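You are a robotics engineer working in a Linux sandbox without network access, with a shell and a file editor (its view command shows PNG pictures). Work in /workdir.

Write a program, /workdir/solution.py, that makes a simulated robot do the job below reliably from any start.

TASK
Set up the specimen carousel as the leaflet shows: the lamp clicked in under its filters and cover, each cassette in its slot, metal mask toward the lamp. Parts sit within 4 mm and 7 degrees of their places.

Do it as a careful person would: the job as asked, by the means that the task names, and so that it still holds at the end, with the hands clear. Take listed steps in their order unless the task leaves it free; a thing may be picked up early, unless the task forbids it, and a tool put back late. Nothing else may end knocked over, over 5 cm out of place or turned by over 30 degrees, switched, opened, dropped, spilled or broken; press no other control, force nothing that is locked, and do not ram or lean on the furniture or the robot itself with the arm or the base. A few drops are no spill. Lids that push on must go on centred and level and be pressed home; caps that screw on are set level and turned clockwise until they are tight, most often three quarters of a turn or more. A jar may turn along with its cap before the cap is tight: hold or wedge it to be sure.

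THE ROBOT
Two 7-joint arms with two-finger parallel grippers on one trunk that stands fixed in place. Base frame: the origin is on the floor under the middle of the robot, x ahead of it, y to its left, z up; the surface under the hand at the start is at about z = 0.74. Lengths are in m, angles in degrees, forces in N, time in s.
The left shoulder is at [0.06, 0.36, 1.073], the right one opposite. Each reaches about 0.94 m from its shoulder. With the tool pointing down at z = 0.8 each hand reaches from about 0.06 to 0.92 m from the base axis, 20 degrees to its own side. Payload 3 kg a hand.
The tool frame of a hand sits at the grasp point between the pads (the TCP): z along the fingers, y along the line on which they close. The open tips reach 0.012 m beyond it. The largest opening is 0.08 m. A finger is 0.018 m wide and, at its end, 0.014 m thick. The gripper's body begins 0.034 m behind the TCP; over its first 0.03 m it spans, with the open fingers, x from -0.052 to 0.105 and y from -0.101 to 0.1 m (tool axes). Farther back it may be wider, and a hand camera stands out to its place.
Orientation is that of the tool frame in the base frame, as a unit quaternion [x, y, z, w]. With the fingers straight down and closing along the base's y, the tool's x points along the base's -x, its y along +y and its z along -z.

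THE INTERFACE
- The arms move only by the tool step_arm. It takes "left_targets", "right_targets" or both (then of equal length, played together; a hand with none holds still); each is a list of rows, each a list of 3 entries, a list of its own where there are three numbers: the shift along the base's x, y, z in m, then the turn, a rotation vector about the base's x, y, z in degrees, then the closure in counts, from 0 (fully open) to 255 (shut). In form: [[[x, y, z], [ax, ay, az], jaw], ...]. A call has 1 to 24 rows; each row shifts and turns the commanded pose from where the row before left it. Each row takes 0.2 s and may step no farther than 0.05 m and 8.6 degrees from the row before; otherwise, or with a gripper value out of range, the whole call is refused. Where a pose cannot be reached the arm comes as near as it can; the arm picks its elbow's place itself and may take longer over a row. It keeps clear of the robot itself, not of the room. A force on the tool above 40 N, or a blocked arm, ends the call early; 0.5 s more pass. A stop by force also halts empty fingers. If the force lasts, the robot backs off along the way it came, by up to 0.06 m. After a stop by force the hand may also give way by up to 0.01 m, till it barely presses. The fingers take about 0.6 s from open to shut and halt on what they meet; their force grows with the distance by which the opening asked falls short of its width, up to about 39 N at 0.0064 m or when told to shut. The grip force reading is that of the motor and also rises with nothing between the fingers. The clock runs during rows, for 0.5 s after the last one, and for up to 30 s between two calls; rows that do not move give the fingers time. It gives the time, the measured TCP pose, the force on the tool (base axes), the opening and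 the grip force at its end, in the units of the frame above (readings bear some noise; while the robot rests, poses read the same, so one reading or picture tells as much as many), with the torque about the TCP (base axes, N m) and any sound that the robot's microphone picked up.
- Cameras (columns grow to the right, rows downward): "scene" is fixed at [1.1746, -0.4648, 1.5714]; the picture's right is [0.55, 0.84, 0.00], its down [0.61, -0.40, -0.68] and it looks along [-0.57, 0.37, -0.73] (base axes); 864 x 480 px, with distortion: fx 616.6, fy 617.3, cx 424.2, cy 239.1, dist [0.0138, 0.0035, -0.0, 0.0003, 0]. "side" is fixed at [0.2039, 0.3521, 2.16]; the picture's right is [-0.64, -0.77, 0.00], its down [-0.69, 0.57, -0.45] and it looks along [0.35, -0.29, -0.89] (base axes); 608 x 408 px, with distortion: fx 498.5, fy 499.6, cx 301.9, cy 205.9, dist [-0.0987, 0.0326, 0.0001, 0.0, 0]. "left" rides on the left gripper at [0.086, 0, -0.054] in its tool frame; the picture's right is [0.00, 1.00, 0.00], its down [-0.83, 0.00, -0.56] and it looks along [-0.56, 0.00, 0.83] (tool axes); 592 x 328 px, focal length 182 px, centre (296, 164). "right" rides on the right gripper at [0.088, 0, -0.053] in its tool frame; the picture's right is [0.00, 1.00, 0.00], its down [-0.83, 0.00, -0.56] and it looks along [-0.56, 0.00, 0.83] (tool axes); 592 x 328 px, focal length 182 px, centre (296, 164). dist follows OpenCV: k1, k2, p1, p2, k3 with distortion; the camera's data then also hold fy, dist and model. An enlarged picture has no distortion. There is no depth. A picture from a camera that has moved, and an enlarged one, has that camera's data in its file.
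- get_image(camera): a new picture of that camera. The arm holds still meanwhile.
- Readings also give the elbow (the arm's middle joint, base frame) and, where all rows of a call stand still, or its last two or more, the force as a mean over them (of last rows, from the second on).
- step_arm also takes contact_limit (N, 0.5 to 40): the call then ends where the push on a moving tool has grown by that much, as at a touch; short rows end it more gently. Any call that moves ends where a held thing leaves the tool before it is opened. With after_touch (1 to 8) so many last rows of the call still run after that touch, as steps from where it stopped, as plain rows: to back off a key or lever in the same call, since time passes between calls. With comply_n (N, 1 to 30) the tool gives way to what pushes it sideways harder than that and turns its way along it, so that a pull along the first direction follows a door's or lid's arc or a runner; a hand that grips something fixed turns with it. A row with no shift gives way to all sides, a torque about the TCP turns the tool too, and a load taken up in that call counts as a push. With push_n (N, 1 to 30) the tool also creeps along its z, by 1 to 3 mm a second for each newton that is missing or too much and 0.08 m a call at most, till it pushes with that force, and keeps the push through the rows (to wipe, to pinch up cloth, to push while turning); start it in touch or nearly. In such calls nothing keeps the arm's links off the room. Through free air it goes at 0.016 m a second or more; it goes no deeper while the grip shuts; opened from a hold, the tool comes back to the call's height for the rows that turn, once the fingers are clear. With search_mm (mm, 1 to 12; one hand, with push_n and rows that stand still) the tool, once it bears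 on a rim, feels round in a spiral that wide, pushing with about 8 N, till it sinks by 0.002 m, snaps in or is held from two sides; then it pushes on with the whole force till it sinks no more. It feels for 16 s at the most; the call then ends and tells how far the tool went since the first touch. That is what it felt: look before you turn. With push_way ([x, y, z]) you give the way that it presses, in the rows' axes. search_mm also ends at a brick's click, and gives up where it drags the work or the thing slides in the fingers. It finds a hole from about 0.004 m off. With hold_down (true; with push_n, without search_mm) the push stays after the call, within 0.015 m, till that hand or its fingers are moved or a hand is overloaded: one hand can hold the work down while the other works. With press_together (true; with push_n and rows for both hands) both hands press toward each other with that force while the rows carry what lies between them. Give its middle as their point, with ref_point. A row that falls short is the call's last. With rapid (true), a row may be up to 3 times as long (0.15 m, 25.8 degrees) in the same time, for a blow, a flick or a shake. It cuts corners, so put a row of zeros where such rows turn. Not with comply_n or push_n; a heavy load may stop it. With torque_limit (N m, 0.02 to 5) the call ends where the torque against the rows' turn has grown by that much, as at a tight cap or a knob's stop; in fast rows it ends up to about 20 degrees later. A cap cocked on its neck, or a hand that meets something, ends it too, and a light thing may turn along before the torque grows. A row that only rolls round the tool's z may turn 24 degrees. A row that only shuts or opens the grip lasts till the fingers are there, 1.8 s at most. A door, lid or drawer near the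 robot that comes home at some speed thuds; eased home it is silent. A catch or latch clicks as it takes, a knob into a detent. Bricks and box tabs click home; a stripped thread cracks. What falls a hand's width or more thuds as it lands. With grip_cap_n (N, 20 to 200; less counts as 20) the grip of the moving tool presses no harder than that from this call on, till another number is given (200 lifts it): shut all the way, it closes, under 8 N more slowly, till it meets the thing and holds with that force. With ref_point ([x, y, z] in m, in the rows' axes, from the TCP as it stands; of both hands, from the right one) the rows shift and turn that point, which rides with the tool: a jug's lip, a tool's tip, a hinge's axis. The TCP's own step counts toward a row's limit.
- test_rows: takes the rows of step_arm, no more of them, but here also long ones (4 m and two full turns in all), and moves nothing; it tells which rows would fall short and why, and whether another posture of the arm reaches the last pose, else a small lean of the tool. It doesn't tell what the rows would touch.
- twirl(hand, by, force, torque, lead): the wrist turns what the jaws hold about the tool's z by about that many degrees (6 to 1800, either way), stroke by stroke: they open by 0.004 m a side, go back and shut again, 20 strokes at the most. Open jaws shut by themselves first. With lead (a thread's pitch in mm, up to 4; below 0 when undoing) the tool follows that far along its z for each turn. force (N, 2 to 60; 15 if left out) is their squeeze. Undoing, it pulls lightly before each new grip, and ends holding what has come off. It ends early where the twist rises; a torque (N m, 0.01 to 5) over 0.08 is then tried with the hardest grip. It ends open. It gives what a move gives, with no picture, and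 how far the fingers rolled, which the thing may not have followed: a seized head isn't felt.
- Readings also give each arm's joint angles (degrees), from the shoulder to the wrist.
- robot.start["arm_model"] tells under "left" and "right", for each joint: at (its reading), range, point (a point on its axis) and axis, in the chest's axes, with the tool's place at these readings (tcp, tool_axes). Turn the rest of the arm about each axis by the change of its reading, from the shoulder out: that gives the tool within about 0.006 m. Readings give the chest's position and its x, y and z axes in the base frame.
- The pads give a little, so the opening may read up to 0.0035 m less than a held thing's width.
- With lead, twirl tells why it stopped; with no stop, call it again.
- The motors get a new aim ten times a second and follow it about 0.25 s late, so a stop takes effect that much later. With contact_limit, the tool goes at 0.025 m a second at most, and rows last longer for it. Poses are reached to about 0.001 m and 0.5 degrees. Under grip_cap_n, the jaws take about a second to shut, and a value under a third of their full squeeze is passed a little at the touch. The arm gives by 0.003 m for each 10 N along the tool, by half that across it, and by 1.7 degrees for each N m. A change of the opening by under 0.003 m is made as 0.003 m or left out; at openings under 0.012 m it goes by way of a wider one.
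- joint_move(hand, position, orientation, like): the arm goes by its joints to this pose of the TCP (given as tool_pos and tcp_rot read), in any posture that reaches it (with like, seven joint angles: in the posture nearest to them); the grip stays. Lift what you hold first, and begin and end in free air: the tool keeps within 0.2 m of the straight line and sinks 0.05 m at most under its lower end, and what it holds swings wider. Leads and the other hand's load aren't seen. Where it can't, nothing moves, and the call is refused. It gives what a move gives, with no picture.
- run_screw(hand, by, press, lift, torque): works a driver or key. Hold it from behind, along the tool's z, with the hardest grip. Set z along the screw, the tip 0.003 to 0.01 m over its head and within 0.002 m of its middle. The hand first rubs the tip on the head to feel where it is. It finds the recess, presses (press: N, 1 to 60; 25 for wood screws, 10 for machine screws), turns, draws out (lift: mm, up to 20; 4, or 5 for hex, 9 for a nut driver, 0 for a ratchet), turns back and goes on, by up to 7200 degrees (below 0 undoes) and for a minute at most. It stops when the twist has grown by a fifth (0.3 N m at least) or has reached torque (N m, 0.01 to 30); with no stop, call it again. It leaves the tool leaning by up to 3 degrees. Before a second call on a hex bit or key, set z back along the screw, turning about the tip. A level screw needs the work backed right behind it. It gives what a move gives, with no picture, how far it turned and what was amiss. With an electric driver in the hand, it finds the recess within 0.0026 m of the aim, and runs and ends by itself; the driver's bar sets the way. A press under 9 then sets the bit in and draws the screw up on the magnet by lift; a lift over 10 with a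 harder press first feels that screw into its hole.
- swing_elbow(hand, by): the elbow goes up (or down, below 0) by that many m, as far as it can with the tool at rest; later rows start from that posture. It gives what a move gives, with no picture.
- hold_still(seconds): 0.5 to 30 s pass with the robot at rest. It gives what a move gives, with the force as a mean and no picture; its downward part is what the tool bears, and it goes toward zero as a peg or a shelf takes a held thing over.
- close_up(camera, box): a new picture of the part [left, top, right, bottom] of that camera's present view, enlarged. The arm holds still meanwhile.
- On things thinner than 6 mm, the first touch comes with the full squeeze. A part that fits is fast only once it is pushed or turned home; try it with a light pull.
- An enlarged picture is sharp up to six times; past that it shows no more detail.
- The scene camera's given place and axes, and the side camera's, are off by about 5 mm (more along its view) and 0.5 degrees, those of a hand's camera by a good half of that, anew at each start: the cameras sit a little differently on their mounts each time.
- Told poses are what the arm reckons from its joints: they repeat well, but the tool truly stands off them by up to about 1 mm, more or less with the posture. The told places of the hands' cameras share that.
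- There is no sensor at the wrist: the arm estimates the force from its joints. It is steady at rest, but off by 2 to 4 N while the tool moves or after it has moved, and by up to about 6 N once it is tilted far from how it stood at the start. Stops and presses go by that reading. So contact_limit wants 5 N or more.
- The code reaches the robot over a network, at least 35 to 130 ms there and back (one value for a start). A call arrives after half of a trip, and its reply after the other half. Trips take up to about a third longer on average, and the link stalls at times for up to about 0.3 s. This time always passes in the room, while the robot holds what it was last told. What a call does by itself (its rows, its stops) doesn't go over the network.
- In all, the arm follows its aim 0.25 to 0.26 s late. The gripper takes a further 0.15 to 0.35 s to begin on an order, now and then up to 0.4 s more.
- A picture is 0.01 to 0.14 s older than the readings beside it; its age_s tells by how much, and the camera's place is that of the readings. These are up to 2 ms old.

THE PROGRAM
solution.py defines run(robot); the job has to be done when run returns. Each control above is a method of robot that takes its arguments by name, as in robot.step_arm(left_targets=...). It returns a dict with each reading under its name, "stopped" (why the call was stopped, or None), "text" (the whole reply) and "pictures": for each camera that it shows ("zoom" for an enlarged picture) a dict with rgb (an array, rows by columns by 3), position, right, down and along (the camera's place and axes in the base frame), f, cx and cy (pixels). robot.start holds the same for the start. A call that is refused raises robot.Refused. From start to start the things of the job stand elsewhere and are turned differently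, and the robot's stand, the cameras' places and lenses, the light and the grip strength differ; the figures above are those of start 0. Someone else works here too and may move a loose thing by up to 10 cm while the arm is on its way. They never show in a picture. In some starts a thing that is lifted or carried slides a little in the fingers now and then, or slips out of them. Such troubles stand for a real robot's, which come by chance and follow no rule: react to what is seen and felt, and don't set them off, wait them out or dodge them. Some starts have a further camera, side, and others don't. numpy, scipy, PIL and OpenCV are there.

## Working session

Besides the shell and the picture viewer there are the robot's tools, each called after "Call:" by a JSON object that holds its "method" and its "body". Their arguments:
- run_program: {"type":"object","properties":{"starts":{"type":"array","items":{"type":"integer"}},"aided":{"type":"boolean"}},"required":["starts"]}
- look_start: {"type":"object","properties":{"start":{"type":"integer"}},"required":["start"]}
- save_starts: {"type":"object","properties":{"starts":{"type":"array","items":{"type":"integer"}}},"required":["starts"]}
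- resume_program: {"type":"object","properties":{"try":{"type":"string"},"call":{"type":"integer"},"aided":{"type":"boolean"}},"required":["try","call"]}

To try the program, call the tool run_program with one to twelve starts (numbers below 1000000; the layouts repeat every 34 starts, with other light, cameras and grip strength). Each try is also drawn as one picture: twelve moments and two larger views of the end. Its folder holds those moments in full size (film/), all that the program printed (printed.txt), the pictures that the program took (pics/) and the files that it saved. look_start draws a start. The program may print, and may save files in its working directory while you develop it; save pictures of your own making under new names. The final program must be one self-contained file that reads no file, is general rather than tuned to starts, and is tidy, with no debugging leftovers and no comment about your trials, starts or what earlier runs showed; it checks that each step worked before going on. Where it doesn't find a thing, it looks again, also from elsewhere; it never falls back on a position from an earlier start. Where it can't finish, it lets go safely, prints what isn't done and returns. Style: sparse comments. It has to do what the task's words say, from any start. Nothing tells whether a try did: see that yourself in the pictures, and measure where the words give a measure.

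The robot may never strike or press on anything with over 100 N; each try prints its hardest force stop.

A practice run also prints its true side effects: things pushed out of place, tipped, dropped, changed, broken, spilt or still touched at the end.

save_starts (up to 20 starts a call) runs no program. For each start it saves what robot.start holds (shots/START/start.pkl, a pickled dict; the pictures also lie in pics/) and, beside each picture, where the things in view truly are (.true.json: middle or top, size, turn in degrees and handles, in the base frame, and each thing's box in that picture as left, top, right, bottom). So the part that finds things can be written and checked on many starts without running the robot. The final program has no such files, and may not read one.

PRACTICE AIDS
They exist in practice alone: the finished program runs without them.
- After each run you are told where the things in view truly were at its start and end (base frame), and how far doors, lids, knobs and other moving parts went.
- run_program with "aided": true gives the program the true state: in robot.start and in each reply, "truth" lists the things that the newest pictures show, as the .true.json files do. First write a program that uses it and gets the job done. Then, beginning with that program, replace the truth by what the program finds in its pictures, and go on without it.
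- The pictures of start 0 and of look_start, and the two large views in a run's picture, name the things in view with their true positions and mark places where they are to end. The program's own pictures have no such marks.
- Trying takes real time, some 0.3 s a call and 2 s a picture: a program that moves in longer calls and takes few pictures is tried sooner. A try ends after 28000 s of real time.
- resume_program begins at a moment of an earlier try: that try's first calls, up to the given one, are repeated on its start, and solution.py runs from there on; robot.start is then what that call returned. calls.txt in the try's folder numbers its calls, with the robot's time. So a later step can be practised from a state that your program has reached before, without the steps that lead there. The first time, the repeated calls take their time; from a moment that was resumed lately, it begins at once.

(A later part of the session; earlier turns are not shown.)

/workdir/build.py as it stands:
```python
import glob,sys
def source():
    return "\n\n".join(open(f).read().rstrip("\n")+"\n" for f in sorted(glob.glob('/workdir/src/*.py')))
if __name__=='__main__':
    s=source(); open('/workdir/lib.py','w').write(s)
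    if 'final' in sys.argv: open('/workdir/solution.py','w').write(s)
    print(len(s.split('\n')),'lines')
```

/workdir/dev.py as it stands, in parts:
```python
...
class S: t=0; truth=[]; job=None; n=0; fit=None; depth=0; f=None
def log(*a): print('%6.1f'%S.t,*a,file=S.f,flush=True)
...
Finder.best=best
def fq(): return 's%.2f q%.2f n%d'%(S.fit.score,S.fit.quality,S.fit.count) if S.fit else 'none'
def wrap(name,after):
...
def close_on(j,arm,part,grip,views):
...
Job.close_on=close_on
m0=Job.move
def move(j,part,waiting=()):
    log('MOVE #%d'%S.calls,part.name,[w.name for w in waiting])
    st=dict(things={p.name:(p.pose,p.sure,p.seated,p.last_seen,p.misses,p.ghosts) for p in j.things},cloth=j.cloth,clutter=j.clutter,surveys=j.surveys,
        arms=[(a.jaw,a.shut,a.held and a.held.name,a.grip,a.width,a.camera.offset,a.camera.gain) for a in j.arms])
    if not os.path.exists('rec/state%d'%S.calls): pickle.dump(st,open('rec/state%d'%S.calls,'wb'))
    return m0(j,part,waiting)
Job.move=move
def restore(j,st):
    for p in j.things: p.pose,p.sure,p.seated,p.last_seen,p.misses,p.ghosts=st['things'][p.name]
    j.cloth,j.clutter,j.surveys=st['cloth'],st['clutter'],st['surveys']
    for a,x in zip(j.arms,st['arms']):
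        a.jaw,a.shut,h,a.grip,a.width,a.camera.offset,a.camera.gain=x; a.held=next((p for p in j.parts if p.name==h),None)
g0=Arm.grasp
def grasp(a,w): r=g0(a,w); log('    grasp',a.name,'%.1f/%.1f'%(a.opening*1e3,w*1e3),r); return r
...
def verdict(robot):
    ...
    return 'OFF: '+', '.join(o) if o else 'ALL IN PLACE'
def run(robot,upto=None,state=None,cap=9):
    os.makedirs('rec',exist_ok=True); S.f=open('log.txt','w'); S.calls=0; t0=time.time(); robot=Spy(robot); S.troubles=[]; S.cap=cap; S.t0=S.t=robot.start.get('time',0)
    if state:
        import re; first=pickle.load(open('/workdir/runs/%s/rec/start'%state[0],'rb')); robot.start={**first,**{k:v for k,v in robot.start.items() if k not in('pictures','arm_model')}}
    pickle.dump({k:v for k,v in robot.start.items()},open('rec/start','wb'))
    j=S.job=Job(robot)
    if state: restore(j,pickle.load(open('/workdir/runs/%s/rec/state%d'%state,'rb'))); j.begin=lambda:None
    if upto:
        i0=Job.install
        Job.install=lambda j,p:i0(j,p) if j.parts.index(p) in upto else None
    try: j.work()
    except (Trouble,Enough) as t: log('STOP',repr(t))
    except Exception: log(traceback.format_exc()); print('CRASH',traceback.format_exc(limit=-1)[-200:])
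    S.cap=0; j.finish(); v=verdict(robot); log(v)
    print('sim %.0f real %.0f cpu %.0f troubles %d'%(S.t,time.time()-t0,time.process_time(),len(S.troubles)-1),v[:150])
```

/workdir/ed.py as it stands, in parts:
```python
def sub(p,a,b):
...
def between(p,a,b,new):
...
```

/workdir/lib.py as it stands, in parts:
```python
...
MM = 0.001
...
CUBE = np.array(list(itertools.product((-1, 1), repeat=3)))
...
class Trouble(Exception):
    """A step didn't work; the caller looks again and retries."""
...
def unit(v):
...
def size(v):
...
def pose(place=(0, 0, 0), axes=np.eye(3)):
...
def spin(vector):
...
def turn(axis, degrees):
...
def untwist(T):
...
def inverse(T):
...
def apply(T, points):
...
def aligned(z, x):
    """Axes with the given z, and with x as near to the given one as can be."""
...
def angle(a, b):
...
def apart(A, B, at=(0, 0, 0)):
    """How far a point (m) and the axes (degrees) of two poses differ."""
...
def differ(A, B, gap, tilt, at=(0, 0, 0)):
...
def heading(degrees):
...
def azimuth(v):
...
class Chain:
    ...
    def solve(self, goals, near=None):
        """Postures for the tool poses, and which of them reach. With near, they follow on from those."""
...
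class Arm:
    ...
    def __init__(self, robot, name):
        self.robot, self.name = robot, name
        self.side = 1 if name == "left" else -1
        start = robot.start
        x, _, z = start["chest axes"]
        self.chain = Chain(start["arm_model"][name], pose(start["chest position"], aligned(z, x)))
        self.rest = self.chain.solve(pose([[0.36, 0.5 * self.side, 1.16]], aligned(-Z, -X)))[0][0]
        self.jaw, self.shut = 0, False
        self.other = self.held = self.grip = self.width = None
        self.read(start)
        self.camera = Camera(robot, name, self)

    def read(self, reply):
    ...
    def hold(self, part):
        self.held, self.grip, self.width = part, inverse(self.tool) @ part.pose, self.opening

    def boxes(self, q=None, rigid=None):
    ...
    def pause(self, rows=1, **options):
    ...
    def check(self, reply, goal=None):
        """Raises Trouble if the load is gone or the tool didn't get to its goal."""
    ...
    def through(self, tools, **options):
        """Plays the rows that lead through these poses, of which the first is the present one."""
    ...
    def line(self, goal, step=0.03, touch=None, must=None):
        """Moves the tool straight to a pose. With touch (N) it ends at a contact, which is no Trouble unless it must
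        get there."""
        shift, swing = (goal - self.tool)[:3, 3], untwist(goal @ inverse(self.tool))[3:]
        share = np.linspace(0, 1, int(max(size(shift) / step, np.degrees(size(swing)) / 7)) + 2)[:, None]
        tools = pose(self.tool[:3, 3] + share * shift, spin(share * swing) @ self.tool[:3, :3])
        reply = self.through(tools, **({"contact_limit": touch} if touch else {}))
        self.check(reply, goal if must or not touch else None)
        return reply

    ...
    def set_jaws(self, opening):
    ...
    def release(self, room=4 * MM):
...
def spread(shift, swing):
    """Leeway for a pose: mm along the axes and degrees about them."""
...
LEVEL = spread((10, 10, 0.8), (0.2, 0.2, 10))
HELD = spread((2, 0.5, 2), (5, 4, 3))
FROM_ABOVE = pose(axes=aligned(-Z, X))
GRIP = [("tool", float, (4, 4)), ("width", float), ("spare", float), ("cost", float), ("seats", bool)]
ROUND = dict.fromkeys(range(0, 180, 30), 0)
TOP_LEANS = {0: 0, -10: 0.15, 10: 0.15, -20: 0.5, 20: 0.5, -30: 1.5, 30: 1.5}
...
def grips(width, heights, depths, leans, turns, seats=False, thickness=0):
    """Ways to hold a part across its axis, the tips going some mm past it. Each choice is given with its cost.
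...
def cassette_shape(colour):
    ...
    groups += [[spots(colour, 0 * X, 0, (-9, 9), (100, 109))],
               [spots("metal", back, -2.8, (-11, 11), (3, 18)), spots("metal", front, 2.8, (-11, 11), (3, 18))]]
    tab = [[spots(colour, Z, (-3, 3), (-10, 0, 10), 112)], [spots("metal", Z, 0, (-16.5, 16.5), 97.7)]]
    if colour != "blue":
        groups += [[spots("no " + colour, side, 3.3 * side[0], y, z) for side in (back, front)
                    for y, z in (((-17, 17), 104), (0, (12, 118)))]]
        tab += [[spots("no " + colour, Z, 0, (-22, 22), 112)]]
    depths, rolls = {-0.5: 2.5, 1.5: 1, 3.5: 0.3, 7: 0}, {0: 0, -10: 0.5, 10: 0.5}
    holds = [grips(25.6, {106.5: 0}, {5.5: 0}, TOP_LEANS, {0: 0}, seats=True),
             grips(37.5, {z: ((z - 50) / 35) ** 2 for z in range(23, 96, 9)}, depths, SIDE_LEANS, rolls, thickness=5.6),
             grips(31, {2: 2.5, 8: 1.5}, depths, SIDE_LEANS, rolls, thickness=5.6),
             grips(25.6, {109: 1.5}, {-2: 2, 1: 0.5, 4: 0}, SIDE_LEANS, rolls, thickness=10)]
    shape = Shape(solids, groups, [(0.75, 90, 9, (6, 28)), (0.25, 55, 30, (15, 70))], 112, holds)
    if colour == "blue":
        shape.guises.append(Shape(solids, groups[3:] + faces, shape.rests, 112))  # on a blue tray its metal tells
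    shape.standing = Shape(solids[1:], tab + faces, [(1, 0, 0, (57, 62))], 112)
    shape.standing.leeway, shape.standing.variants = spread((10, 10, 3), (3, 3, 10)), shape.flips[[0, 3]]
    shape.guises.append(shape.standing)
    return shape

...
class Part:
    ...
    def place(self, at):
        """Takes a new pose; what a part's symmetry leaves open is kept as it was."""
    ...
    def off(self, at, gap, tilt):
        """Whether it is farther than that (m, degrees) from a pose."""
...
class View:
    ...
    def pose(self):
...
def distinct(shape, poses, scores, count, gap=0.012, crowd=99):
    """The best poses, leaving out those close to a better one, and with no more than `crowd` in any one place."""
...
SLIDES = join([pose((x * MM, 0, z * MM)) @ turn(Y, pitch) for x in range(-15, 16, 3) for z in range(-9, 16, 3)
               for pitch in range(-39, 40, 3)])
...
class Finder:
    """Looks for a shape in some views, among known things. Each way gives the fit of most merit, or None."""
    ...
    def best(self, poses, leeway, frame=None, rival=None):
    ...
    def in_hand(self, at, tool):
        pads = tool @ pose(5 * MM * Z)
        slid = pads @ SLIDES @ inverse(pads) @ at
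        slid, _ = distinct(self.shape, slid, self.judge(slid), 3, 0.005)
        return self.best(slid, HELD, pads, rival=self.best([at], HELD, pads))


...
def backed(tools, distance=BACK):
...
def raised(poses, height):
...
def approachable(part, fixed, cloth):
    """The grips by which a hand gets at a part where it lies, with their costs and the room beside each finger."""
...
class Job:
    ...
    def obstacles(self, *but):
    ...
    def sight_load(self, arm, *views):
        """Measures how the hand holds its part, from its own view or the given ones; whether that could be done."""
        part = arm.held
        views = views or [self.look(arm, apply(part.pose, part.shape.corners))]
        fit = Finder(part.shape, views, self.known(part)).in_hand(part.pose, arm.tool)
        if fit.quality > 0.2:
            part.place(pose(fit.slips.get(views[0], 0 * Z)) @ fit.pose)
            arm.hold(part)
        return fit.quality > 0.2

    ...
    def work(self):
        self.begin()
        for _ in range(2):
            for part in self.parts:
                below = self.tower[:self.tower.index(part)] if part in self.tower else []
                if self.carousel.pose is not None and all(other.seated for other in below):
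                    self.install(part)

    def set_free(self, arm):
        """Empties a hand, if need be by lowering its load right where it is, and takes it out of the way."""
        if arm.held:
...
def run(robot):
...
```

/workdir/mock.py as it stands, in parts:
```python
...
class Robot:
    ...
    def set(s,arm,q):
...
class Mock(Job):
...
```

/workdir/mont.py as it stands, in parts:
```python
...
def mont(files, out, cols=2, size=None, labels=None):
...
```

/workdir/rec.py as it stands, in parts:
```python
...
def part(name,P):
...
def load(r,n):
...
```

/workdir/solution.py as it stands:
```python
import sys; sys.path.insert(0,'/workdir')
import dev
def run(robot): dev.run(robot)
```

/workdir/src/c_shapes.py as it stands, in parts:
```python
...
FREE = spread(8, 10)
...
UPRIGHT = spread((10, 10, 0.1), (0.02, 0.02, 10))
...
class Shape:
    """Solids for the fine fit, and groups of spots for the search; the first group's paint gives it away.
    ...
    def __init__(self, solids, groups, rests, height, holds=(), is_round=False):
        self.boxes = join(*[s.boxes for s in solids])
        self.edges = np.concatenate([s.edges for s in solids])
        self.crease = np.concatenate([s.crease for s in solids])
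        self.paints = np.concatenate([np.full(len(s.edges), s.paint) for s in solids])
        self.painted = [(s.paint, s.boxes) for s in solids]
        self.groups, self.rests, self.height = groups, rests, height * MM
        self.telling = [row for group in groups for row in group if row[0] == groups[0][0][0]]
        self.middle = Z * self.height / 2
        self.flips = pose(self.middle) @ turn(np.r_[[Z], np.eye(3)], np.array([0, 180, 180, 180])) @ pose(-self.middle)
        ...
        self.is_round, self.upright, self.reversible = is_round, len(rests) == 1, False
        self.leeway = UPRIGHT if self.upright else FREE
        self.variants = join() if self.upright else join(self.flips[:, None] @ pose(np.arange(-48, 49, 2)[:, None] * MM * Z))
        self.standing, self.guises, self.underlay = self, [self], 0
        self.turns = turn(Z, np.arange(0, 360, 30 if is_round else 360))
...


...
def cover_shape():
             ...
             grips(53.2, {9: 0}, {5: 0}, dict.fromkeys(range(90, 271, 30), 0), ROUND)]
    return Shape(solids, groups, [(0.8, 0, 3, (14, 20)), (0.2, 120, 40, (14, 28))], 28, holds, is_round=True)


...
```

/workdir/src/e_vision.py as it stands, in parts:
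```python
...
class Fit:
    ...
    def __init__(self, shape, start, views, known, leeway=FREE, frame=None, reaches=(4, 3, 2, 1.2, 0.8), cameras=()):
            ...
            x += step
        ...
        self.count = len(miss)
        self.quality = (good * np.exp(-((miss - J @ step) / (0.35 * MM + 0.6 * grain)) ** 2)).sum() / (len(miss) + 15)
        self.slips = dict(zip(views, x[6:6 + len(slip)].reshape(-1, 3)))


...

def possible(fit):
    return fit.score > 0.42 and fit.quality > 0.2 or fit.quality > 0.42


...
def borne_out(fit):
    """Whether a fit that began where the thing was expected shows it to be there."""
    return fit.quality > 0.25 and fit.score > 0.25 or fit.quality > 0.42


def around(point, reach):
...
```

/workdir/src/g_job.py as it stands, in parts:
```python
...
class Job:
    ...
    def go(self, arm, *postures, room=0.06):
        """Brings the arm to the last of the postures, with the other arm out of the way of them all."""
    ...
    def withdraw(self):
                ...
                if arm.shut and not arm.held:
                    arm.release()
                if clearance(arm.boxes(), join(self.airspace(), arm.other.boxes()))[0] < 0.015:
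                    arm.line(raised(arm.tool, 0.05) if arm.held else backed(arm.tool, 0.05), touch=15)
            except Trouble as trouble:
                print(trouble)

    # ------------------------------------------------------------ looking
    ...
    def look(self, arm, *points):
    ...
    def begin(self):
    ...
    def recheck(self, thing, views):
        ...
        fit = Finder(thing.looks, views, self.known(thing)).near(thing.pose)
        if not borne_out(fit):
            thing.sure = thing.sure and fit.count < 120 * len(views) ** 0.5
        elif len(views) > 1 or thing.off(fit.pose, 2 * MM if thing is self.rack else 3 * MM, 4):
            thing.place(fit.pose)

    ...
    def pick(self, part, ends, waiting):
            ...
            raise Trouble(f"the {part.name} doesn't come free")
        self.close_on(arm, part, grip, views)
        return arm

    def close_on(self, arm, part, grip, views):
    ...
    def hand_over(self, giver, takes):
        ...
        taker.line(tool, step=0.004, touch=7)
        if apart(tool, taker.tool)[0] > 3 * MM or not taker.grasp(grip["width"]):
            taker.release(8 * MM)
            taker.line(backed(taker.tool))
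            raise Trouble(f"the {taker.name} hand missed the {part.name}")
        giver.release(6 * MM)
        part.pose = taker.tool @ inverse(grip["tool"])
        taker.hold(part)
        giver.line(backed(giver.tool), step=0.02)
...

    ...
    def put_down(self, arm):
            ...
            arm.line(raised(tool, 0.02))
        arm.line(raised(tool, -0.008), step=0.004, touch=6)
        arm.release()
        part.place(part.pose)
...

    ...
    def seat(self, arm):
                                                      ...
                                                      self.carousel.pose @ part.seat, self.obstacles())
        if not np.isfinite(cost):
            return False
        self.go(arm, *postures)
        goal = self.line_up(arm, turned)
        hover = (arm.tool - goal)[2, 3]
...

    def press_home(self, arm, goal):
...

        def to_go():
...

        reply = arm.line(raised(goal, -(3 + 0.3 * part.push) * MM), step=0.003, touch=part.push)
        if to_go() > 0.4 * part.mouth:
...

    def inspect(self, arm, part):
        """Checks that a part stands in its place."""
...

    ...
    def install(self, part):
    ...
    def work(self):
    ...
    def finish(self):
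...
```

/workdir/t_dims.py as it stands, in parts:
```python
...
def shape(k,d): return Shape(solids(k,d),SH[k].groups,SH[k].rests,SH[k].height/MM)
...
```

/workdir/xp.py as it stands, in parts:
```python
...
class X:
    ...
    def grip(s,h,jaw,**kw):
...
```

```bash
cd /workdir && cat > st.py <<'E'
import glob,pickle,sys
import mock
from lib import *
np.set_printoptions(precision=2,suppress=True,linewidth=170)
def job(run,call=None):
    n=int(run.split('start')[-1]); R=mock.Robot(n%34); R.start=pickle.load(open('runs/%s/rec/start'%run,'rb')); R.r=dict(R.start); j=R.job=mock.Mock(R); j.log=[]
    fs=sorted(glob.glob('runs/%s/rec/state*'%run),key=lambda f:int(f.split('state')[-1]))
    st=pickle.load(open(fs[-1] if call is None else 'runs/%s/rec/state%d'%(run,call),'rb'))
    for p in j.things: p.pose,p.sure,p.seated,p.last_seen,p.misses,p.ghosts=st['things'][p.name]
    j.cloth,j.clutter,j.surveys=st['cloth'],st['clutter'],st['surveys']
    for a in j.arms: R.set(a,a.rest); a.read(R.r)
    return j
def P(j,name): return next(p for p in j.things if p.name.startswith(name))
E
python3 - <<'E'
from st import *
for run,name in(('015_start3','purple'),('015_start10','blue')):
    j=job(run); p=P(j,name); print(run,p.middle,p.pose[:3,:3].T.ravel(), 'rack frame',apply(inverse(j.rack.pose),p.middle)*1e3)
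    fixed=j.obstacles(p); found,rooms=approachable(p,fixed,j.cloth); arm=j.arms[1]; tools=p.pose@found['tool']
    q,ok=arm.chain.solve(tools); out=heading(azimuth(p.middle-arm.chain.points[1]))
    lean=np.degrees(np.arcsin(tools[:,:3,2]@out))
    print(len(found),ok.sum(),'leans',np.percentile(lean,[0,50,100]),'widths',np.unique(found['width']))
    al=p.shape.grips; tl=p.pose@al['tool']; k=angle(tl[:,:3,2],-Z)<48; q,ok=arm.chain.solve(tl[k]); print('all',k.sum(),ok.sum(),np.sort(np.degrees(np.arcsin(tl[k][ok][:,:3,2]@out)))[[0,-1]] if ok.any() else '')
    for L in (0,5,10,15,20,30):
        T=pose(p.middle+0.01*Z,aligned(-Z*np.cos(np.radians(L))+out*np.sin(np.radians(L)),np.cross(Z,out)))
        rs=[r for r in np.arange(-0.08,0.12,0.005) if arm.chain.solve((pose(out*r)@T)[None])[1][0]]; print(L,round(max(rs)+size((p.middle-arm.chain.points[1])[:2]),3),end=' | ')
    print()
E
```

```text
015_start3 [ 0.88 -0.21  0.75] [-0.35  0.   -0.94 -0.93 -0.08  0.35 -0.08  1.    0.03] rack frame [ 101.28 -142.61   11.42]
280 0 leans [-21.14 -11.49  -6.  ] widths [0.03 0.03 0.04]
all 1480 0 
0 0.796 | 5 0.811 | 10 0.826 | 15 0.841 | 20 0.851 | 30 0.871 | 
015_start10 [ 0.88 -0.34  0.75] [-0.27  0.05 -0.96 -0.87  0.4   0.27  0.4   0.91 -0.07] rack frame [ 84.74 144.53  11.89]
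515 14 leans [-30.9   -8.97   6.09] widths [0.03 0.03 0.04]
all 1347 14 [6.09 6.09]
0 0.796 | 5 0.811 | 10 0.826 | 15 0.841 | 20 0.851 | 30 0.871 | 
```

```bash
cd /workdir && cat ed.py
python3 - <<'E'
from ed import *
sub('b_arm.py','''        self.other = self.held = self.grip = self.width = None''','''        self.other = self.held = self.grip = self.taken = self.width = None''')
sub('b_arm.py','''        self.held, self.grip, self.width = part, inverse(self.tool) @ part.pose, self.opening
''','''        self.held, self.width = part, self.opening
        self.grip = self.taken = inverse(self.tool) @ part.pose
''')
between('b_arm.py','''        shift, swing = (goal - self.tool)''','''        self.check(reply, goal if must''','''        for _ in range(2):
            shift, swing = (goal - self.tool)[:3, 3], untwist(goal @ inverse(self.tool))[3:]
            share = np.linspace(0, 1, int(max(size(shift) / step, np.degrees(size(swing)) / 7)) + 2)[:, None]
            tools = pose(self.tool[:3, 3] + share * shift, spin(share * swing) @ self.tool[:3, :3])
            reply = self.through(tools, **({"contact_limit": touch} if touch else {}))
            if touch or reply["stopped"] or not differ(goal, self.tool, 3 * MM, 2):
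                break
''')
sub('c_shapes.py','''HELD = spread((2, 0.5, 2), (5, 4, 3))
''','''HELD = spread((2, 0.5, 2), (5, 4, 3))
HELD_ROUND = spread(0.4, (2, 4, 1))
''')
sub('c_shapes.py','''    holds = [grips(25.6, {106.5: 0}, {5.5: 0}, TOP_LEANS, {0: 0}, seats=True),
             grips(37.5,''','''    holds = [grips(25.6, {106.5: 0}, {5.5 - abs(lean) / 15: 0}, {lean: cost}, {0: 0}, seats=True)
             for lean, cost in TOP_LEANS.items()]
    holds += [grips(37.5,''')
sub('c_shapes.py','''             grips(31, {2''','''              grips(31, {2''')
sub('c_shapes.py','''             grips(25.6, {109''','''              grips(25.6, {109''')
sub('e_vision.py','''        slid = pads @ SLIDES @ inverse(pads) @ at
        slid, _ = distinct(self.shape, slid, self.judge(slid), 3, 0.005)
        return self.best(slid, HELD, pads, rival=self.best([at], HELD, pads))
''','''        fit = self.best([at], HELD_ROUND if self.shape.is_round else HELD, pads)
        if self.shape.is_round and fit.quality > 0.28:
            return fit
        slid = pads @ SLIDES @ inverse(pads) @ at
        slid, _ = distinct(self.shape, slid, self.judge(slid), 3, 0.005)
        return self.best(slid, HELD, pads, rival=fit)
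''')
sub('g_job.py','''.in_hand(part.pose, arm.tool)
        if fit.quality > 0.2:
            part.place(pose(fit.slips.get(views[0], 0 * Z)) @ fit.pose)
            arm.hold(part)
''','''.in_hand(arm.tool @ arm.taken, arm.tool)
        if fit.quality > 0.2:
            part.place(pose(fit.slips.get(views[0], 0 * Z)) @ fit.pose)
            arm.grip = inverse(arm.tool) @ part.pose
            if len(views) > 1 or part.off(arm.tool @ arm.taken, 3 * MM, 3):
                arm.taken = arm.grip
''')
E
cat > t_hand.py <<'E'
import sys,glob,pickle,collections
from rec import *
import lib
res=collections.defaultdict(list)
for r in sys.argv[1:]:
    taken=None;prev=None
    for f in sorted(glob.glob('runs/%s/rec/[0-9]*.pkl'%r)):
        if 'sight_load' not in f or not any(k in f for k in('lamp','narrow','wide','cover')): taken=None; continue
        d=load(r,f); v=d['V'][0]; tool=d['tools'][v.camera.name]; p=d['part']
        if taken is None: taken=inverse(tool)@d['start']
        key={'lamp':'xenon'}.get(p.name,p.name.split()[0]); t=[t for t in d['truth'] if key in t['name']]
        fit=Finder(p.shape,d['V'],d['K']).in_hand(tool@taken,tool)
        if not t: continue
        e=[(apply(P,p.shape.middle)-t[0]['centre'])*1e3 for P in(tool@taken,fit.pose,d['pose'])]
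        tl=[abs(angle(P[:3,2],Z)-t[0]['tilt']) for P in(tool@taken,fit.pose,d['pose'])]
        if r=='015_start5' and int(f.split('/')[-1][:3])>19: continue
        res[p.name].append([size(x[:2]) for x in e]+[abs(x[2]) for x in e]+tl+[fit.quality])
        if size(e[1])>3 or tl[1]>4: print(f,e[1],'tilt',tl[1].round(1),'q%.2f'%fit.quality)
for k,v in res.items(): print(k,len(v),'xy/z/tilt (taken,new,old) mean',np.mean(v,0),'max',np.max(v,0),'qmin %.2f'%np.min(v,0)[-1])
E
python3 build.py && python3 t_hand.py 015_start{0,1,2,3,4,5,6,7,8,9,10,23}
```

```text
def sub(p,a,b):
    p='/workdir/src/'+p; s=open(p).read(); assert s.count(a)>=1,(p,a[:60]); open(p,'w').write(s.replace(a,b))
def between(p,a,b,new):
    p='/workdir/src/'+p; s=open(p).read(); i=s.index(a); j=s.index(b,i) if b else len(s); open(p,'w').write(s[:i]+new+s[j:])
1927 lines
runs/015_start0/rec/011_sight_load_lamp.pkl [-1.73  0.12  2.48] tilt 1.5 q0.36
runs/015_start0/rec/012_sight_load_lamp.pkl [-2.39  0.81  2.85] tilt 0.5 q0.38
runs/015_start0/rec/013_sight_load_lamp.pkl [-2.28  1.07  3.  ] tilt 0.7 q0.35
runs/015_start0/rec/014_sight_load_lamp.pkl [-1.31  0.96  2.97] tilt 0.7 q0.34
runs/015_start0/rec/032_sight_load_cover.pkl [-0.85  0.63  1.15] tilt 4.5 q0.26
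runs/015_start0/rec/035_sight_load_cover.pkl [-0.9   0.98  1.08] tilt 5.0 q0.27
runs/015_start1/rec/028_sight_load_cover.pkl [ 0.65 -0.48 -0.64] tilt 6.9 q0.19
runs/015_start3/rec/017_sight_load_lamp.pkl [ 4.9  -1.88  1.23] tilt 2.9 q0.27
runs/015_start3/rec/044_sight_load_cover.pkl [-0.2  -0.88 -0.43] tilt 7.4 q0.38
runs/015_start6/rec/025_sight_load_cover.pkl [ 0.31 -0.21  0.26] tilt 5.1 q0.35
runs/015_start7/rec/030_sight_load_cover.pkl [-0.08 -0.68  0.06] tilt 6.8 q0.25
runs/015_start8/rec/031_sight_load_cover.pkl [-0.75  0.49 -0.11] tilt 7.3 q0.29
runs/015_start8/rec/032_sight_load_cover.pkl [-0.62  0.61  2.68] tilt 36.4 q0.30
runs/015_start10/rec/025_sight_load_cover.pkl [ 0.26  1.52 -0.9 ] tilt 5.9 q0.35
runs/015_start23/rec/025_sight_load_cover.pkl [ 0.07 -0.8  -0.22] tilt 6.7 q0.31
lamp 76 xy/z/tilt (taken,new,old) mean [0.95 1.09 2.25 0.97 0.92 1.9  0.92 0.65 1.78 0.42] max [ 3.12  5.25 31.55  3.4   3.   14.45  3.71  2.88 38.07  0.54] qmin 0.27
narrow filter 47 xy/z/tilt (taken,new,old) mean [1.17 1.29 1.47 1.57 1.13 1.09 0.84 0.38 0.44 0.49] max [2.   2.7  2.49 3.04 2.11 3.48 2.45 1.8  1.76 0.65] qmin 0.33
wide filter 44 xy/z/tilt (taken,new,old) mean [1.01 0.76 0.79 0.43 0.47 0.52 0.31 0.28 0.27 0.51] max [1.79 1.59 1.84 1.4  1.61 1.83 0.74 0.78 0.71 0.62] qmin 0.31
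cover 44 xy/z/tilt (taken,new,old) mean [0.84 0.85 1.02 0.7  0.82 1.29 0.75 3.23 2.92 0.3 ] max [ 2.34  2.38  2.27  2.31  2.68  2.31  2.54 36.38  7.4   0.38] qmin 0.19
```

```bash
cd /workdir && python3 - <<'E'
from ed import *
sub('c_shapes.py','''HELD = spread((2, 0.5, 2), (5, 4, 3))
HELD_ROUND = spread(0.4, (2, 4, 1))
''','')
sub('c_shapes.py','''        self.leeway = UPRIGHT if self.upright else FREE
''','''        self.leeway = UPRIGHT if self.upright else FREE
        self.play = spread(0.4, np.array([2, 4, 1]) * self.height ** 2 / 0.01) if is_round else spread((2, 0.5, 2), (5, 4, 3))
''')
between('e_vision.py','''        fit = self.best([at], HELD_ROUND''','''

def possible''','''        fit = self.best([at], self.shape.play, pads)
        slid = pads @ SLIDES @ inverse(pads) @ at
        slid, _ = distinct(self.shape, slid, self.judge(slid), 3, 0.005)
        other = self.best(slid, self.shape.play, pads, rival=fit)
        return other if other.quality > fit.quality + 0.15 * self.shape.is_round else fit
''')
E
python3 build.py && python3 t_hand.py 015_start{0,1,2,3,4,5,6,7,8,9,10,23} | tail -12
```

```text
1925 lines
runs/015_start0/rec/011_sight_load_lamp.pkl [-1.72  0.13  2.48] tilt 1.5 q0.36
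runs/015_start0/rec/012_sight_load_lamp.pkl [-2.38  0.81  2.85] tilt 0.5 q0.38
runs/015_start0/rec/013_sight_load_lamp.pkl [-2.28  1.06  2.99] tilt 0.7 q0.35
runs/015_start0/rec/014_sight_load_lamp.pkl [-1.32  0.94  2.98] tilt 0.7 q0.35
runs/015_start3/rec/017_sight_load_lamp.pkl [ 4.9  -1.88  1.23] tilt 2.9 q0.27
lamp 76 xy/z/tilt (taken,new,old) mean [0.95 1.09 2.25 0.97 0.92 1.9  0.92 0.66 1.78 0.42] max [ 3.12  5.24 31.55  3.4   2.99 14.45  3.71  2.87 38.07  0.55] qmin 0.27
narrow filter 47 xy/z/tilt (taken,new,old) mean [1.17 1.3  1.47 1.57 1.13 1.09 0.84 0.41 0.44 0.49] max [2.   2.7  2.49 3.04 2.1  3.48 2.45 1.78 1.76 0.64] qmin 0.30
wide filter 44 xy/z/tilt (taken,new,old) mean [1.01 0.76 0.79 0.43 0.47 0.52 0.31 0.27 0.27 0.51] max [1.79 1.56 1.84 1.4  1.6  1.83 0.74 0.77 0.71 0.61] qmin 0.32
cover 44 xy/z/tilt (taken,new,old) mean [0.84 0.82 1.02 0.7  0.79 1.29 0.75 0.76 2.92 0.27] max [2.34 2.41 2.27 2.31 1.93 2.31 2.54 2.56 7.4  0.34] qmin 0.11
```

```bash
cd /workdir && python3 - <<'E'
from ed import *
sub('c_shapes.py','''        self.play = spread(0.4, np.array([2, 4, 1]) * self.height ** 2 / 0.01) if is_round else spread((2, 0.5, 2), (5, 4, 3))
''','''        self.play = spread(0.4, (2, 4, 1)) if is_round else spread((2, 0.5, 2), (5, 4, 3))
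''')
sub('c_shapes.py','''    return Shape(solids, groups, [(0.8, 0, 3, (14, 20)), (0.2, 120, 40, (14, 28))], 28, holds, is_round=True)
''','''    shape = Shape(solids, groups, [(0.8, 0, 3, (14, 20)), (0.2, 120, 40, (14, 28))], 28, holds, is_round=True)
    shape.play = spread(0.4, 0.3)
    return shape
''')
sub('g_job.py','''        if fit.quality > 0.2:
            part.place(pose(fit.slips''','''        seen = fit.quality > (0.08 if part is self.tower[-1] else 0.2)  # the fingers hide most of the cover
        if seen:
            part.place(pose(fit.slips''')
sub('g_job.py','''        return fit.quality > 0.2

    def confirm_load''','''        return seen

    def confirm_load''')
# per-view quality
sub('e_vision.py','''        self.quality = (good * np.exp(-((miss - J @ step) / (0.35 * MM + 0.6 * grain)) ** 2)).sum() / (len(miss) + 15)
''','''        matched = good * np.exp(-((miss - J @ step) / (0.35 * MM + 0.6 * grain)) ** 2)
        self.quality = matched.sum() / (len(miss) + 15)
        self.latest = matched[len(miss) - len(misses[-1]):].sum() / (len(misses[-1]) + 15)
''')
sub('g_job.py','''        if not borne_out(fit):
            part.sure = False
            part.ghosts''','''        if not borne_out(fit) or fit.latest < 0.4 * fit.quality:
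            part.sure = False
            part.ghosts''')
sub('g_job.py','''        if apart(tool, taker.tool)[0] > 3 * MM or not taker.grasp(grip["width"]):
            taker.release(8 * MM)
            taker.line(backed(taker.tool))
            raise Trouble(f"the {taker.name} hand missed the {part.name}")
        giver.release(6 * MM)
        part.pose = taker.tool @ inverse(grip["tool"])
''','''        for short in (0, 2 * MM, 3.5 * MM):
            if short:
                taker.line(backed(tool, short))
            if apart(backed(tool, short), taker.tool)[0] < 3 * MM and taker.grasp(grip["width"]):
                break
            taker.set_jaws(grip["width"] + 16 * MM)
        else:
            taker.line(backed(taker.tool))
            part.sure = False
            raise Trouble(f"the {taker.name} hand missed the {part.name}")
        giver.release(6 * MM)
        part.pose = backed(taker.tool, -short) @ inverse(grip["tool"])
''')
sub('g_job.py','''        if not np.isfinite(cost):
            return False
        self.go(arm, *postures)
        goal = self.line_up''','''        if not np.isfinite(cost) or angle(arm.grip[:3, 2], -Z) > 40:
            return False
        self.go(arm, *postures)
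        goal = self.line_up''')
between('g_job.py','''        reply = arm.line(raised(goal, -(3 + 0.3''','''    def inspect''','''        def press(force):
            return arm.line(raised(goal, -(4 + 0.7 * force) * MM), step=0.003, touch=force)["text"]

        sounds = press(part.push)
        if to_go() > 0.4 * part.mouth:
            part.misses.append(goal)
            if len(part.misses) % 2:
                raise Trouble(f"the {part.name} didn't go in")
            reply = arm.pause(4, push_n=part.push + 3, search_mm=4, push_way=[0, 0, -1])
            arm.check(reply)
            sounds += reply["text"]
        if to_go() > 0.4 * part.mouth:
            raise Trouble(f"the {part.name} didn't go home")
        if part is self.tower[0] and "heard" not in sounds and "heard" not in press(32):
            raise Trouble(f"the {part.name} didn't click in")

''')
sub('g_job.py','''        arm.release()
        arm.line(backed(arm.tool, 0.02), step=0.007)
        arm.shift(0.04 * Z)
        self.inspect(arm, part)
        return True
''','''        self.leave(arm)
        return True

    def leave(self, arm):
        part = arm.held
        arm.release()
        arm.line(backed(arm.tool, 0.02), step=0.007)
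        arm.shift(0.04 * Z)
        self.inspect(arm, part)
''')
sub('g_job.py','''        arm.hold(part)
        if not part.stands:
            rise''','''        arm.hold(part)

    def lift_out(self, arm):
        part = arm.held
        if not part.stands:
            rise''')
sub('g_job.py','''        self.close_on(arm, part, grip, views)
''','''        self.close_on(arm, part, grip, views)
        self.lift_out(arm)
''')
E
python3 build.py
python3 - <<'E'
s=open('/workdir/dev.py').read()
s=s.replace("a.jaw,a.shut,h,a.grip,a.width,a.camera.offset,a.camera.gain=x;","a.jaw,a.shut,h,a.grip,a.width,a.camera.offset,a.camera.gain=x; a.taken=a.grip;")
s=s.replace("""    log('MOVE #%d'%S.calls,part.name,[w.name for w in waiting])
    st=""","""    log('MOVE #%d'%S.calls,part.name,[w.name for w in waiting]); keep(j)
    return m0(j,part,waiting)
def keep(j):
    st=""").replace("""'wb'))
    return m0(j,part,waiting)
Job.move""","""'wb'))
Job.move""")
s=s.replace("def fq(): return 's%.2f q%.2f n%d'%(S.fit.score,S.fit.quality,S.fit.count)","def fq(): return 's%.2f q%.2f/%.2f n%d'%(S.fit.score,S.fit.quality,S.fit.latest,S.fit.count)")
s=s.replace("def run(robot,upto=None,state=None,cap=9):","def run(robot,upto=None,state=None,cap=9,job=None):").replace("    try: j.work()\n","    try: job(j,robot) if job else j.work()\n").replace("    S.cap=0; j.finish(); v=verdict(robot); log(v)","    if job: return\n    S.cap=0; j.finish(); v=verdict(robot); log(v)")
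open('/workdir/dev.py','w').write(s)
E
cat > xc.py <<'E'
# cloth experiments
import dev
from dev import *
class Done(Exception): pass
def prepare(j,robot):
    j.begin()
    y=next(p for p in j.cassettes if p.name.startswith('yellow'))
    l0=Job.lift_out
    def lift(j,arm):
        if arm.held is y: keep(j); print('state',S.calls); raise Enough
        l0(j,arm)
    Job.lift_out=lift
    j.move(y)
E
cat > solution.py <<'E'
import sys; sys.path.insert(0,'/workdir')
import dev,xc
def run(robot): dev.run(robot,job=xc.prepare)
E
```

```text
1949 lines
```

Call:
{"method": "run_program", "body": {"starts": [2,7], "aided": true}}

```text
start 2: the program ran to its end; ended at 104 s after 91 calls; force stops 0; side effects: none; picture: runs/016_start2/film.png
truly, at the start (base frame, m): specimen carousel middle [0.68, -0.092, 0.769], turned -167.0 degrees; panel cassette middle [0.494, 0.223, 0.76], turned 94.0 degrees; swatch cassette middle [0.657, 0.164, 0.756], turned 144.0 degrees; swatch cassette middle [0.756, 0.139, 0.754], turned -131.0 degrees; swatch cassette middle [0.526, 0.276, 0.756], turned 159.0 degrees; swatch cassette middle [0.484, 0.031, 0.746], turned -101.0 degrees; swatch cassette middle [0.55, 0.092, 0.753], turned 156.0 degrees; swatch cassette middle [0.628, 0.214, 0.765], turned 34.0 degrees; swatch cassette middle [0.645, 0.047, 0.758], turned 16.0 degrees; swatch cassette middle [0.791, 0.251, 0.75], turned 55.0 degrees; narrow filter middle [0.66, -0.315, 0.792], turned 52.0 degrees; wide filter middle [0.693, -0.407, 0.801], turned 88.0 degrees; lamp cover middle [0.547, -0.307, 0.759], turned 78.0 degrees; xenon lamp middle [0.588, -0.403, 0.791], turned 88.0 degrees; parts tray middle [0.615, 0.16, 0.75], turned 78.0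 degrees; leaflet middle [0.364, -0.427, 0.873], turned 89.0 degrees
truly, at the end (base frame, m): specimen carousel middle [0.68, -0.092, 0.769], turned -167.0 degrees; panel cassette middle [0.422, 0.209, 0.745], turned 86.0 degrees; swatch cassette middle [0.657, 0.164, 0.756], turned 144.0 degrees; swatch cassette middle [0.756, 0.139, 0.754], turned -131.0 degrees; swatch cassette middle [0.526, 0.276, 0.756], turned 159.0 degrees; swatch cassette middle [0.484, 0.031, 0.746], turned -101.0 degrees; swatch cassette middle [0.55, 0.092, 0.753], turned 156.0 degrees; swatch cassette middle [0.628, 0.214, 0.765], turned 34.0 degrees; swatch cassette middle [0.645, 0.047, 0.758], turned 16.0 degrees; swatch cassette middle [0.791, 0.251, 0.75], turned 55.0 degrees; narrow filter middle [0.66, -0.315, 0.792], turned 52.0 degrees; wide filter middle [0.693, -0.407, 0.801], turned 88.0 degrees; lamp cover middle [0.547, -0.307, 0.759], turned 78.0 degrees; xenon lamp middle [0.588, -0.403, 0.791], turned 88.0 degrees; parts tray middle [0.615, 0.16, 0.75], turned 78.0 degrees; teal t-shirt middle [0.571, 0.396, 0.771], its own corners (two of the hem, then the upper outer ends) [[0.56, 0.428, 0.749], [0.553, 0.402, 0.741], [0.486, 0.336, 0.741], [0.671, 0.423, 0.742]], the middle of its top edge [0.588, 0.352, 0.742], 22% lying open

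start 7: the program ran to its end; ended at 132 s after 113 calls; force stops 1, the hardest at 40 N; side effects: lc right is still touched; lc yellow is still touched; picture: runs/016_start7/film.png
truly, at the start (base frame, m): specimen carousel middle [0.638, 0.089, 0.769], turned 12.0 degrees; panel cassette middle [0.772, -0.121, 0.759], turned 71.0 degrees; swatch cassette middle [0.776, -0.187, 0.754], turned 32.0 degrees; swatch cassette middle [0.562, -0.103, 0.764], turned -173.0 degrees; swatch cassette middle [0.662, -0.278, 0.757], turned 1.0 degrees; swatch cassette middle [0.59, -0.206, 0.751], turned -160.0 degrees; swatch cassette middle [0.483, -0.137, 0.752], turned 119.0 degrees; swatch cassette middle [0.669, -0.241, 0.76], turned -9.0 degrees; swatch cassette middle [0.643, -0.124, 0.757], turned -84.0 degrees; swatch cassette middle [0.538, -0.294, 0.754], turned -46.0 degrees; narrow filter middle [0.669, 0.345, 0.792], turned -111.0 degrees; wide filter middle [0.535, 0.386, 0.801], turned -87.0 degrees; lamp cover middle [0.716, 0.265, 0.759], turned 38.0 degrees; xenon lamp middle [0.639, 0.392, 0.791], turned -87.0 degrees; teal t-shirt middle [0.679, -0.396, 0.771], its own corners (two of the hem, then the upper outer ends) [[0.69, -0.428, 0.749], [0.697, -0.402, 0.741], [0.764, -0.337, 0.741], [0.579, -0.423, 0.742]], the middle of its top edge [0.661, -0.352, 0.742], 22% lying open; parts tray middle [0.635, -0.16, 0.75], turned -90.0 degrees
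truly, at the end (base frame, m): specimen carousel middle [0.638, 0.089, 0.769], turned 12.0 degrees; panel cassette middle [0.772, -0.121, 0.759], turned 71.0 degrees; swatch cassette middle [0.776, -0.186, 0.754], turned 32.0 degrees; swatch cassette middle [0.562, -0.103, 0.764], turned -173.0 degrees; swatch cassette middle [0.662, -0.279, 0.756], turned 1.0 degrees; swatch cassette middle [0.59, -0.206, 0.751], turned -160.0 degrees; swatch cassette middle [0.483, -0.137, 0.752], turned 119.0 degrees; swatch cassette middle [0.42, 0.031, 0.746], turned 0.0 degrees; swatch cassette middle [0.643, -0.124, 0.756], turned -84.0 degrees; swatch cassette middle [0.538, -0.294, 0.754], turned -46.0 degrees; narrow filter middle [0.669, 0.345, 0.792], turned -111.0 degrees; wide filter middle [0.535, 0.386, 0.801], turned -87.0 degrees; lamp cover middle [0.716, 0.265, 0.759], turned 38.0 degrees; xenon lamp middle [0.639, 0.392, 0.791], turned -87.0 degrees; parts tray middle [0.635, -0.16, 0.75], turned -90.0 degrees; teal t-shirt middle [0.679, -0.396, 0.77], its own corners (two of the hem, then the upper outer ends) [[0.69, -0.428, 0.749], [0.697, -0.402, 0.741], [0.764, -0.337, 0.741], [0.579, -0.423, 0.742]], the middle of its top edge [0.661, -0.352, 0.742], 22% lying open
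state 113
```

```bash
cd /workdir && tail -8 runs/016_start2/log.txt | cut -c1-170; tail -12 runs/016_start7/log.txt | cut -c1-170
```

```text
  67.7 stock  cloth 20
  67.7 cams [(array([-1.1,  1. ,  2.6,  0.1,  0.1, -0. ]), array([ 97.8, 100. , 102.4])), (array([-0.5,  0.1, -0.5,  0.1, -0.2,  0.2]), array([ 94.4, 100.4, 106. ]))]
  67.7 MOVE #82 yellow cassette []
  67.7 MOVE #82 black cassette ['yellow cassette']
  99.3   2 sight black s0.69 q0.66/0.66 n211 moved 0.9 1.2 err [-0.   0.2  1.1] tilt 100.6/101 yaw 0.1 
  99.3   close_on #89 right black cassette cost 0.6 w 38 open 50 tip [-3.5  0.  41. ] z [-10.   0.  -0.]
 103.8   3 sight black s0.48 q0.36/0.02 n406 moved 0.0 0.0 err [-32.  -52.8   5.1] tilt 100.6/88 yaw -64.9 UNSURE
 103.8 STOP Trouble("the black cassette isn't where it was")
 101.2   3 sight blue s0.84 q0.79/0.78 n367 moved 0.1 0.2 err [0.3 0.4 0.8] tilt 79.9/80 yaw 0.4 
 105.4     grasp right 37.5/37.5 True
 108.3   4 sight_load blue s0.72 q0.72/0.72 n179 moved 1.0 1.1 err [-0.1 -0.2  0.7] tilt 80.0/80 yaw 0.3 
 110.9   5 sight_load blue s0.74 q0.52/0.52 n176 moved 0.4 0.2 err [0.1 0.3 0.4] tilt 90.1/90 yaw 0.1 
 114.8    #99 step_arm stopped in row 8 (right hand): the force on the tool passed its limit at 40 N (the reading [] [array([-1.5,  0.8,  0.6])]
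 118.2   6 sight blue s0.77 q0.62/0.62 n181 moved 1.0 1.0 err [ 0.8 -0.4 -0. ] tilt 89.2/89 yaw -0.0 
 118.2   put_down True
 122.9   7 sight yellow s0.70 q0.69/0.69 n171 moved 1.2 179.9 err [ 0.4 -0.7  1.4] tilt 89.1/90 yaw 0.1 
 122.9   close_on #107 right yellow cassette cost 0.5 w 38 open 50 tip [ 6.8  0.  51.8] z [9.7 0.  2.6]
 128.2   8 sight yellow s0.79 q0.70/0.66 n358 moved 0.3 0.2 err [ 0.5 -0.4  1.4] tilt 89.2/90 yaw 0.0 
 132.3     grasp right 37.5/37.5 True
 132.3 STOP Enough()
```

```bash
cd /workdir && python3 - <<'E'
from ed import *
sub('g_job.py','''        arm.line(raised(tool, -0.008), step=0.004, touch=6)
''','''        if not arm.line(raised(tool, 0.004), step=0.004, touch=6)["stopped"]:
            arm.line(raised(tool, -0.008), step=0.002, touch=6)
''')
sub('g_job.py','''* MM), step=0.003, touch=force)''','''* MM), step=0.002, touch=force)''')
E
python3 build.py; cat > xc.py <<'E'
# cloth experiments
import dev
from dev import *
from mont import mont
def prepare(j,robot):
    j.begin()
    y=next(p for p in j.cassettes if p.name.startswith('yellow'))
    l0=Job.lift_out
    def lift(j,arm):
        if arm.held is y: keep(j); print('state',S.calls); raise Enough
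        l0(j,arm)
    Job.lift_out=lift
    j.install(y)
ims=[];lab=[]
def snap(j,robot,arm,tag):
    c=robot.start['pictures']['scene']; p=np.r_[arm.tool[:2,3],0.8]+[0,0.05*np.sign(arm.tool[1,3]),0]
    l=np.array([c['right'],c['down'],c['along']])@(p-c['position']); u=np.array([c['cx'],c['cy']])+c['f']*l[:2]/l[2]; r=c['f']/l[2]*0.25
    H,W=c['rgb'].shape[:2]; e=np.array([r,r*H/W]); lo=np.clip(u-e,0,[W,H]-2*e)
    ims.append(robot.close_up(camera='scene',box=[int(x) for x in(*lo,*(lo+2*e))])['pictures']['zoom']['rgb'][...,::-1].copy())
    tee=[t['centre'] for t in S.truth if 'shirt' in t['name']]
    ims.append(j.look(arm,arm.held.middle+CUBE*0.08).rgb[...,::-1].copy()); tee+=[t['centre'] for t in S.truth if 'shirt' in t['name']]
    lab.extend([tag+' '+str(tee[:1]),tag]); mont(ims,'/workdir/v/x%s.png'%os.getcwd().split('start')[-1],4,(385,214),lab)
def tilt(arm,deg):
    p=arm.held; end=apply(p.pose,0.112*Z); axis=unit(np.cross(Z,p.pose[:3,2]))
    R=pose(end)@turn(axis,np.linspace(0,deg,int(deg/4)+2))@pose(-end)
    arm.through(R@arm.tool)
def e1(j,robot):
    arm=[a for a in j.arms if a.held][0]; p=arm.held; arm.pause()
    snap(j,robot,arm,'start')
    arm.shift(0.004*Z); tilt(arm,45); snap(j,robot,arm,'tilt')
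    arm.shift(-0.04*p.pose[:3,2],step=0.006); snap(j,robot,arm,'pull40')
    arm.shift(-0.04*p.pose[:3,2],step=0.006); snap(j,robot,arm,'pull80')
    arm.shift(0.05*Z,step=0.006); snap(j,robot,arm,'up50')
    robot.hold_still(seconds=5); snap(j,robot,arm,'wait')
E
cat > solution.py <<'E'
import sys; sys.path.insert(0,'/workdir')
import dev,xc
def run(robot): dev.run(robot,state=('016_start7',113),job=xc.e1)
E
```

```text
1950 lines
```

Call:
{"method": "resume_program", "body": {"try": "016_start7", "call": 113, "aided": true}}

```text
start 7: the program ran to its end; ended at 152 s after 19 calls; force stops 1, the hardest at 40 N; side effects: lc yellow is still touched; picture: runs/017_start7/film.png
truly, at the start (base frame, m): specimen carousel middle [0.638, 0.089, 0.769], turned 12.0 degrees; panel cassette middle [0.772, -0.121, 0.759], turned 71.0 degrees; swatch cassette middle [0.776, -0.187, 0.754], turned 32.0 degrees; swatch cassette middle [0.562, -0.103, 0.764], turned -173.0 degrees; swatch cassette middle [0.662, -0.278, 0.757], turned 1.0 degrees; swatch cassette middle [0.59, -0.206, 0.751], turned -160.0 degrees; swatch cassette middle [0.483, -0.137, 0.752], turned 119.0 degrees; swatch cassette middle [0.669, -0.241, 0.76], turned -9.0 degrees; swatch cassette middle [0.643, -0.124, 0.757], turned -84.0 degrees; swatch cassette middle [0.538, -0.294, 0.754], turned -46.0 degrees; narrow filter middle [0.669, 0.345, 0.792], turned -111.0 degrees; wide filter middle [0.535, 0.386, 0.801], turned -87.0 degrees; lamp cover middle [0.716, 0.265, 0.759], turned 38.0 degrees; xenon lamp middle [0.639, 0.392, 0.791], turned -87.0 degrees; teal t-shirt middle [0.679, -0.396, 0.771], its own corners (two of the hem, then the upper outer ends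) [[0.69, -0.428, 0.749], [0.697, -0.402, 0.741], [0.764, -0.337, 0.741], [0.579, -0.423, 0.742]], the middle of its top edge [0.661, -0.352, 0.742], 22% lying open; parts tray middle [0.635, -0.16, 0.75], turned -90.0 degrees
truly, at the end (base frame, m): specimen carousel middle [0.638, 0.089, 0.769], turned 12.0 degrees; panel cassette middle [0.772, -0.121, 0.759], turned 71.0 degrees; swatch cassette middle [0.776, -0.186, 0.754], turned 32.0 degrees; swatch cassette middle [0.562, -0.103, 0.764], turned -173.0 degrees; swatch cassette middle [0.661, -0.236, 0.907], turned 1.0 degrees; swatch cassette middle [0.59, -0.206, 0.751], turned -160.0 degrees; swatch cassette middle [0.483, -0.137, 0.752], turned 119.0 degrees; swatch cassette middle [0.42, 0.031, 0.746], turned 0.0 degrees; swatch cassette middle [0.643, -0.124, 0.756], turned -84.0 degrees; swatch cassette middle [0.538, -0.294, 0.754], turned -46.0 degrees; narrow filter middle [0.669, 0.345, 0.792], turned -111.0 degrees; wide filter middle [0.535, 0.386, 0.801], turned -87.0 degrees; lamp cover middle [0.716, 0.265, 0.759], turned 38.0 degrees; xenon lamp middle [0.639, 0.392, 0.791], turned -87.0 degrees; parts tray middle [0.635, -0.16, 0.75], turned -90.0 degrees; teal t-shirt middle [0.674, -0.381, 0.784], its own corners (two of the hem, then the upper outer ends) [[0.69, -0.428, 0.747], [0.697, -0.402, 0.741], [0.707, -0.235, 0.798], [0.579, -0.423, 0.742]], the middle of its top edge [0.656, -0.311, 0.744], 25% lying open
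```

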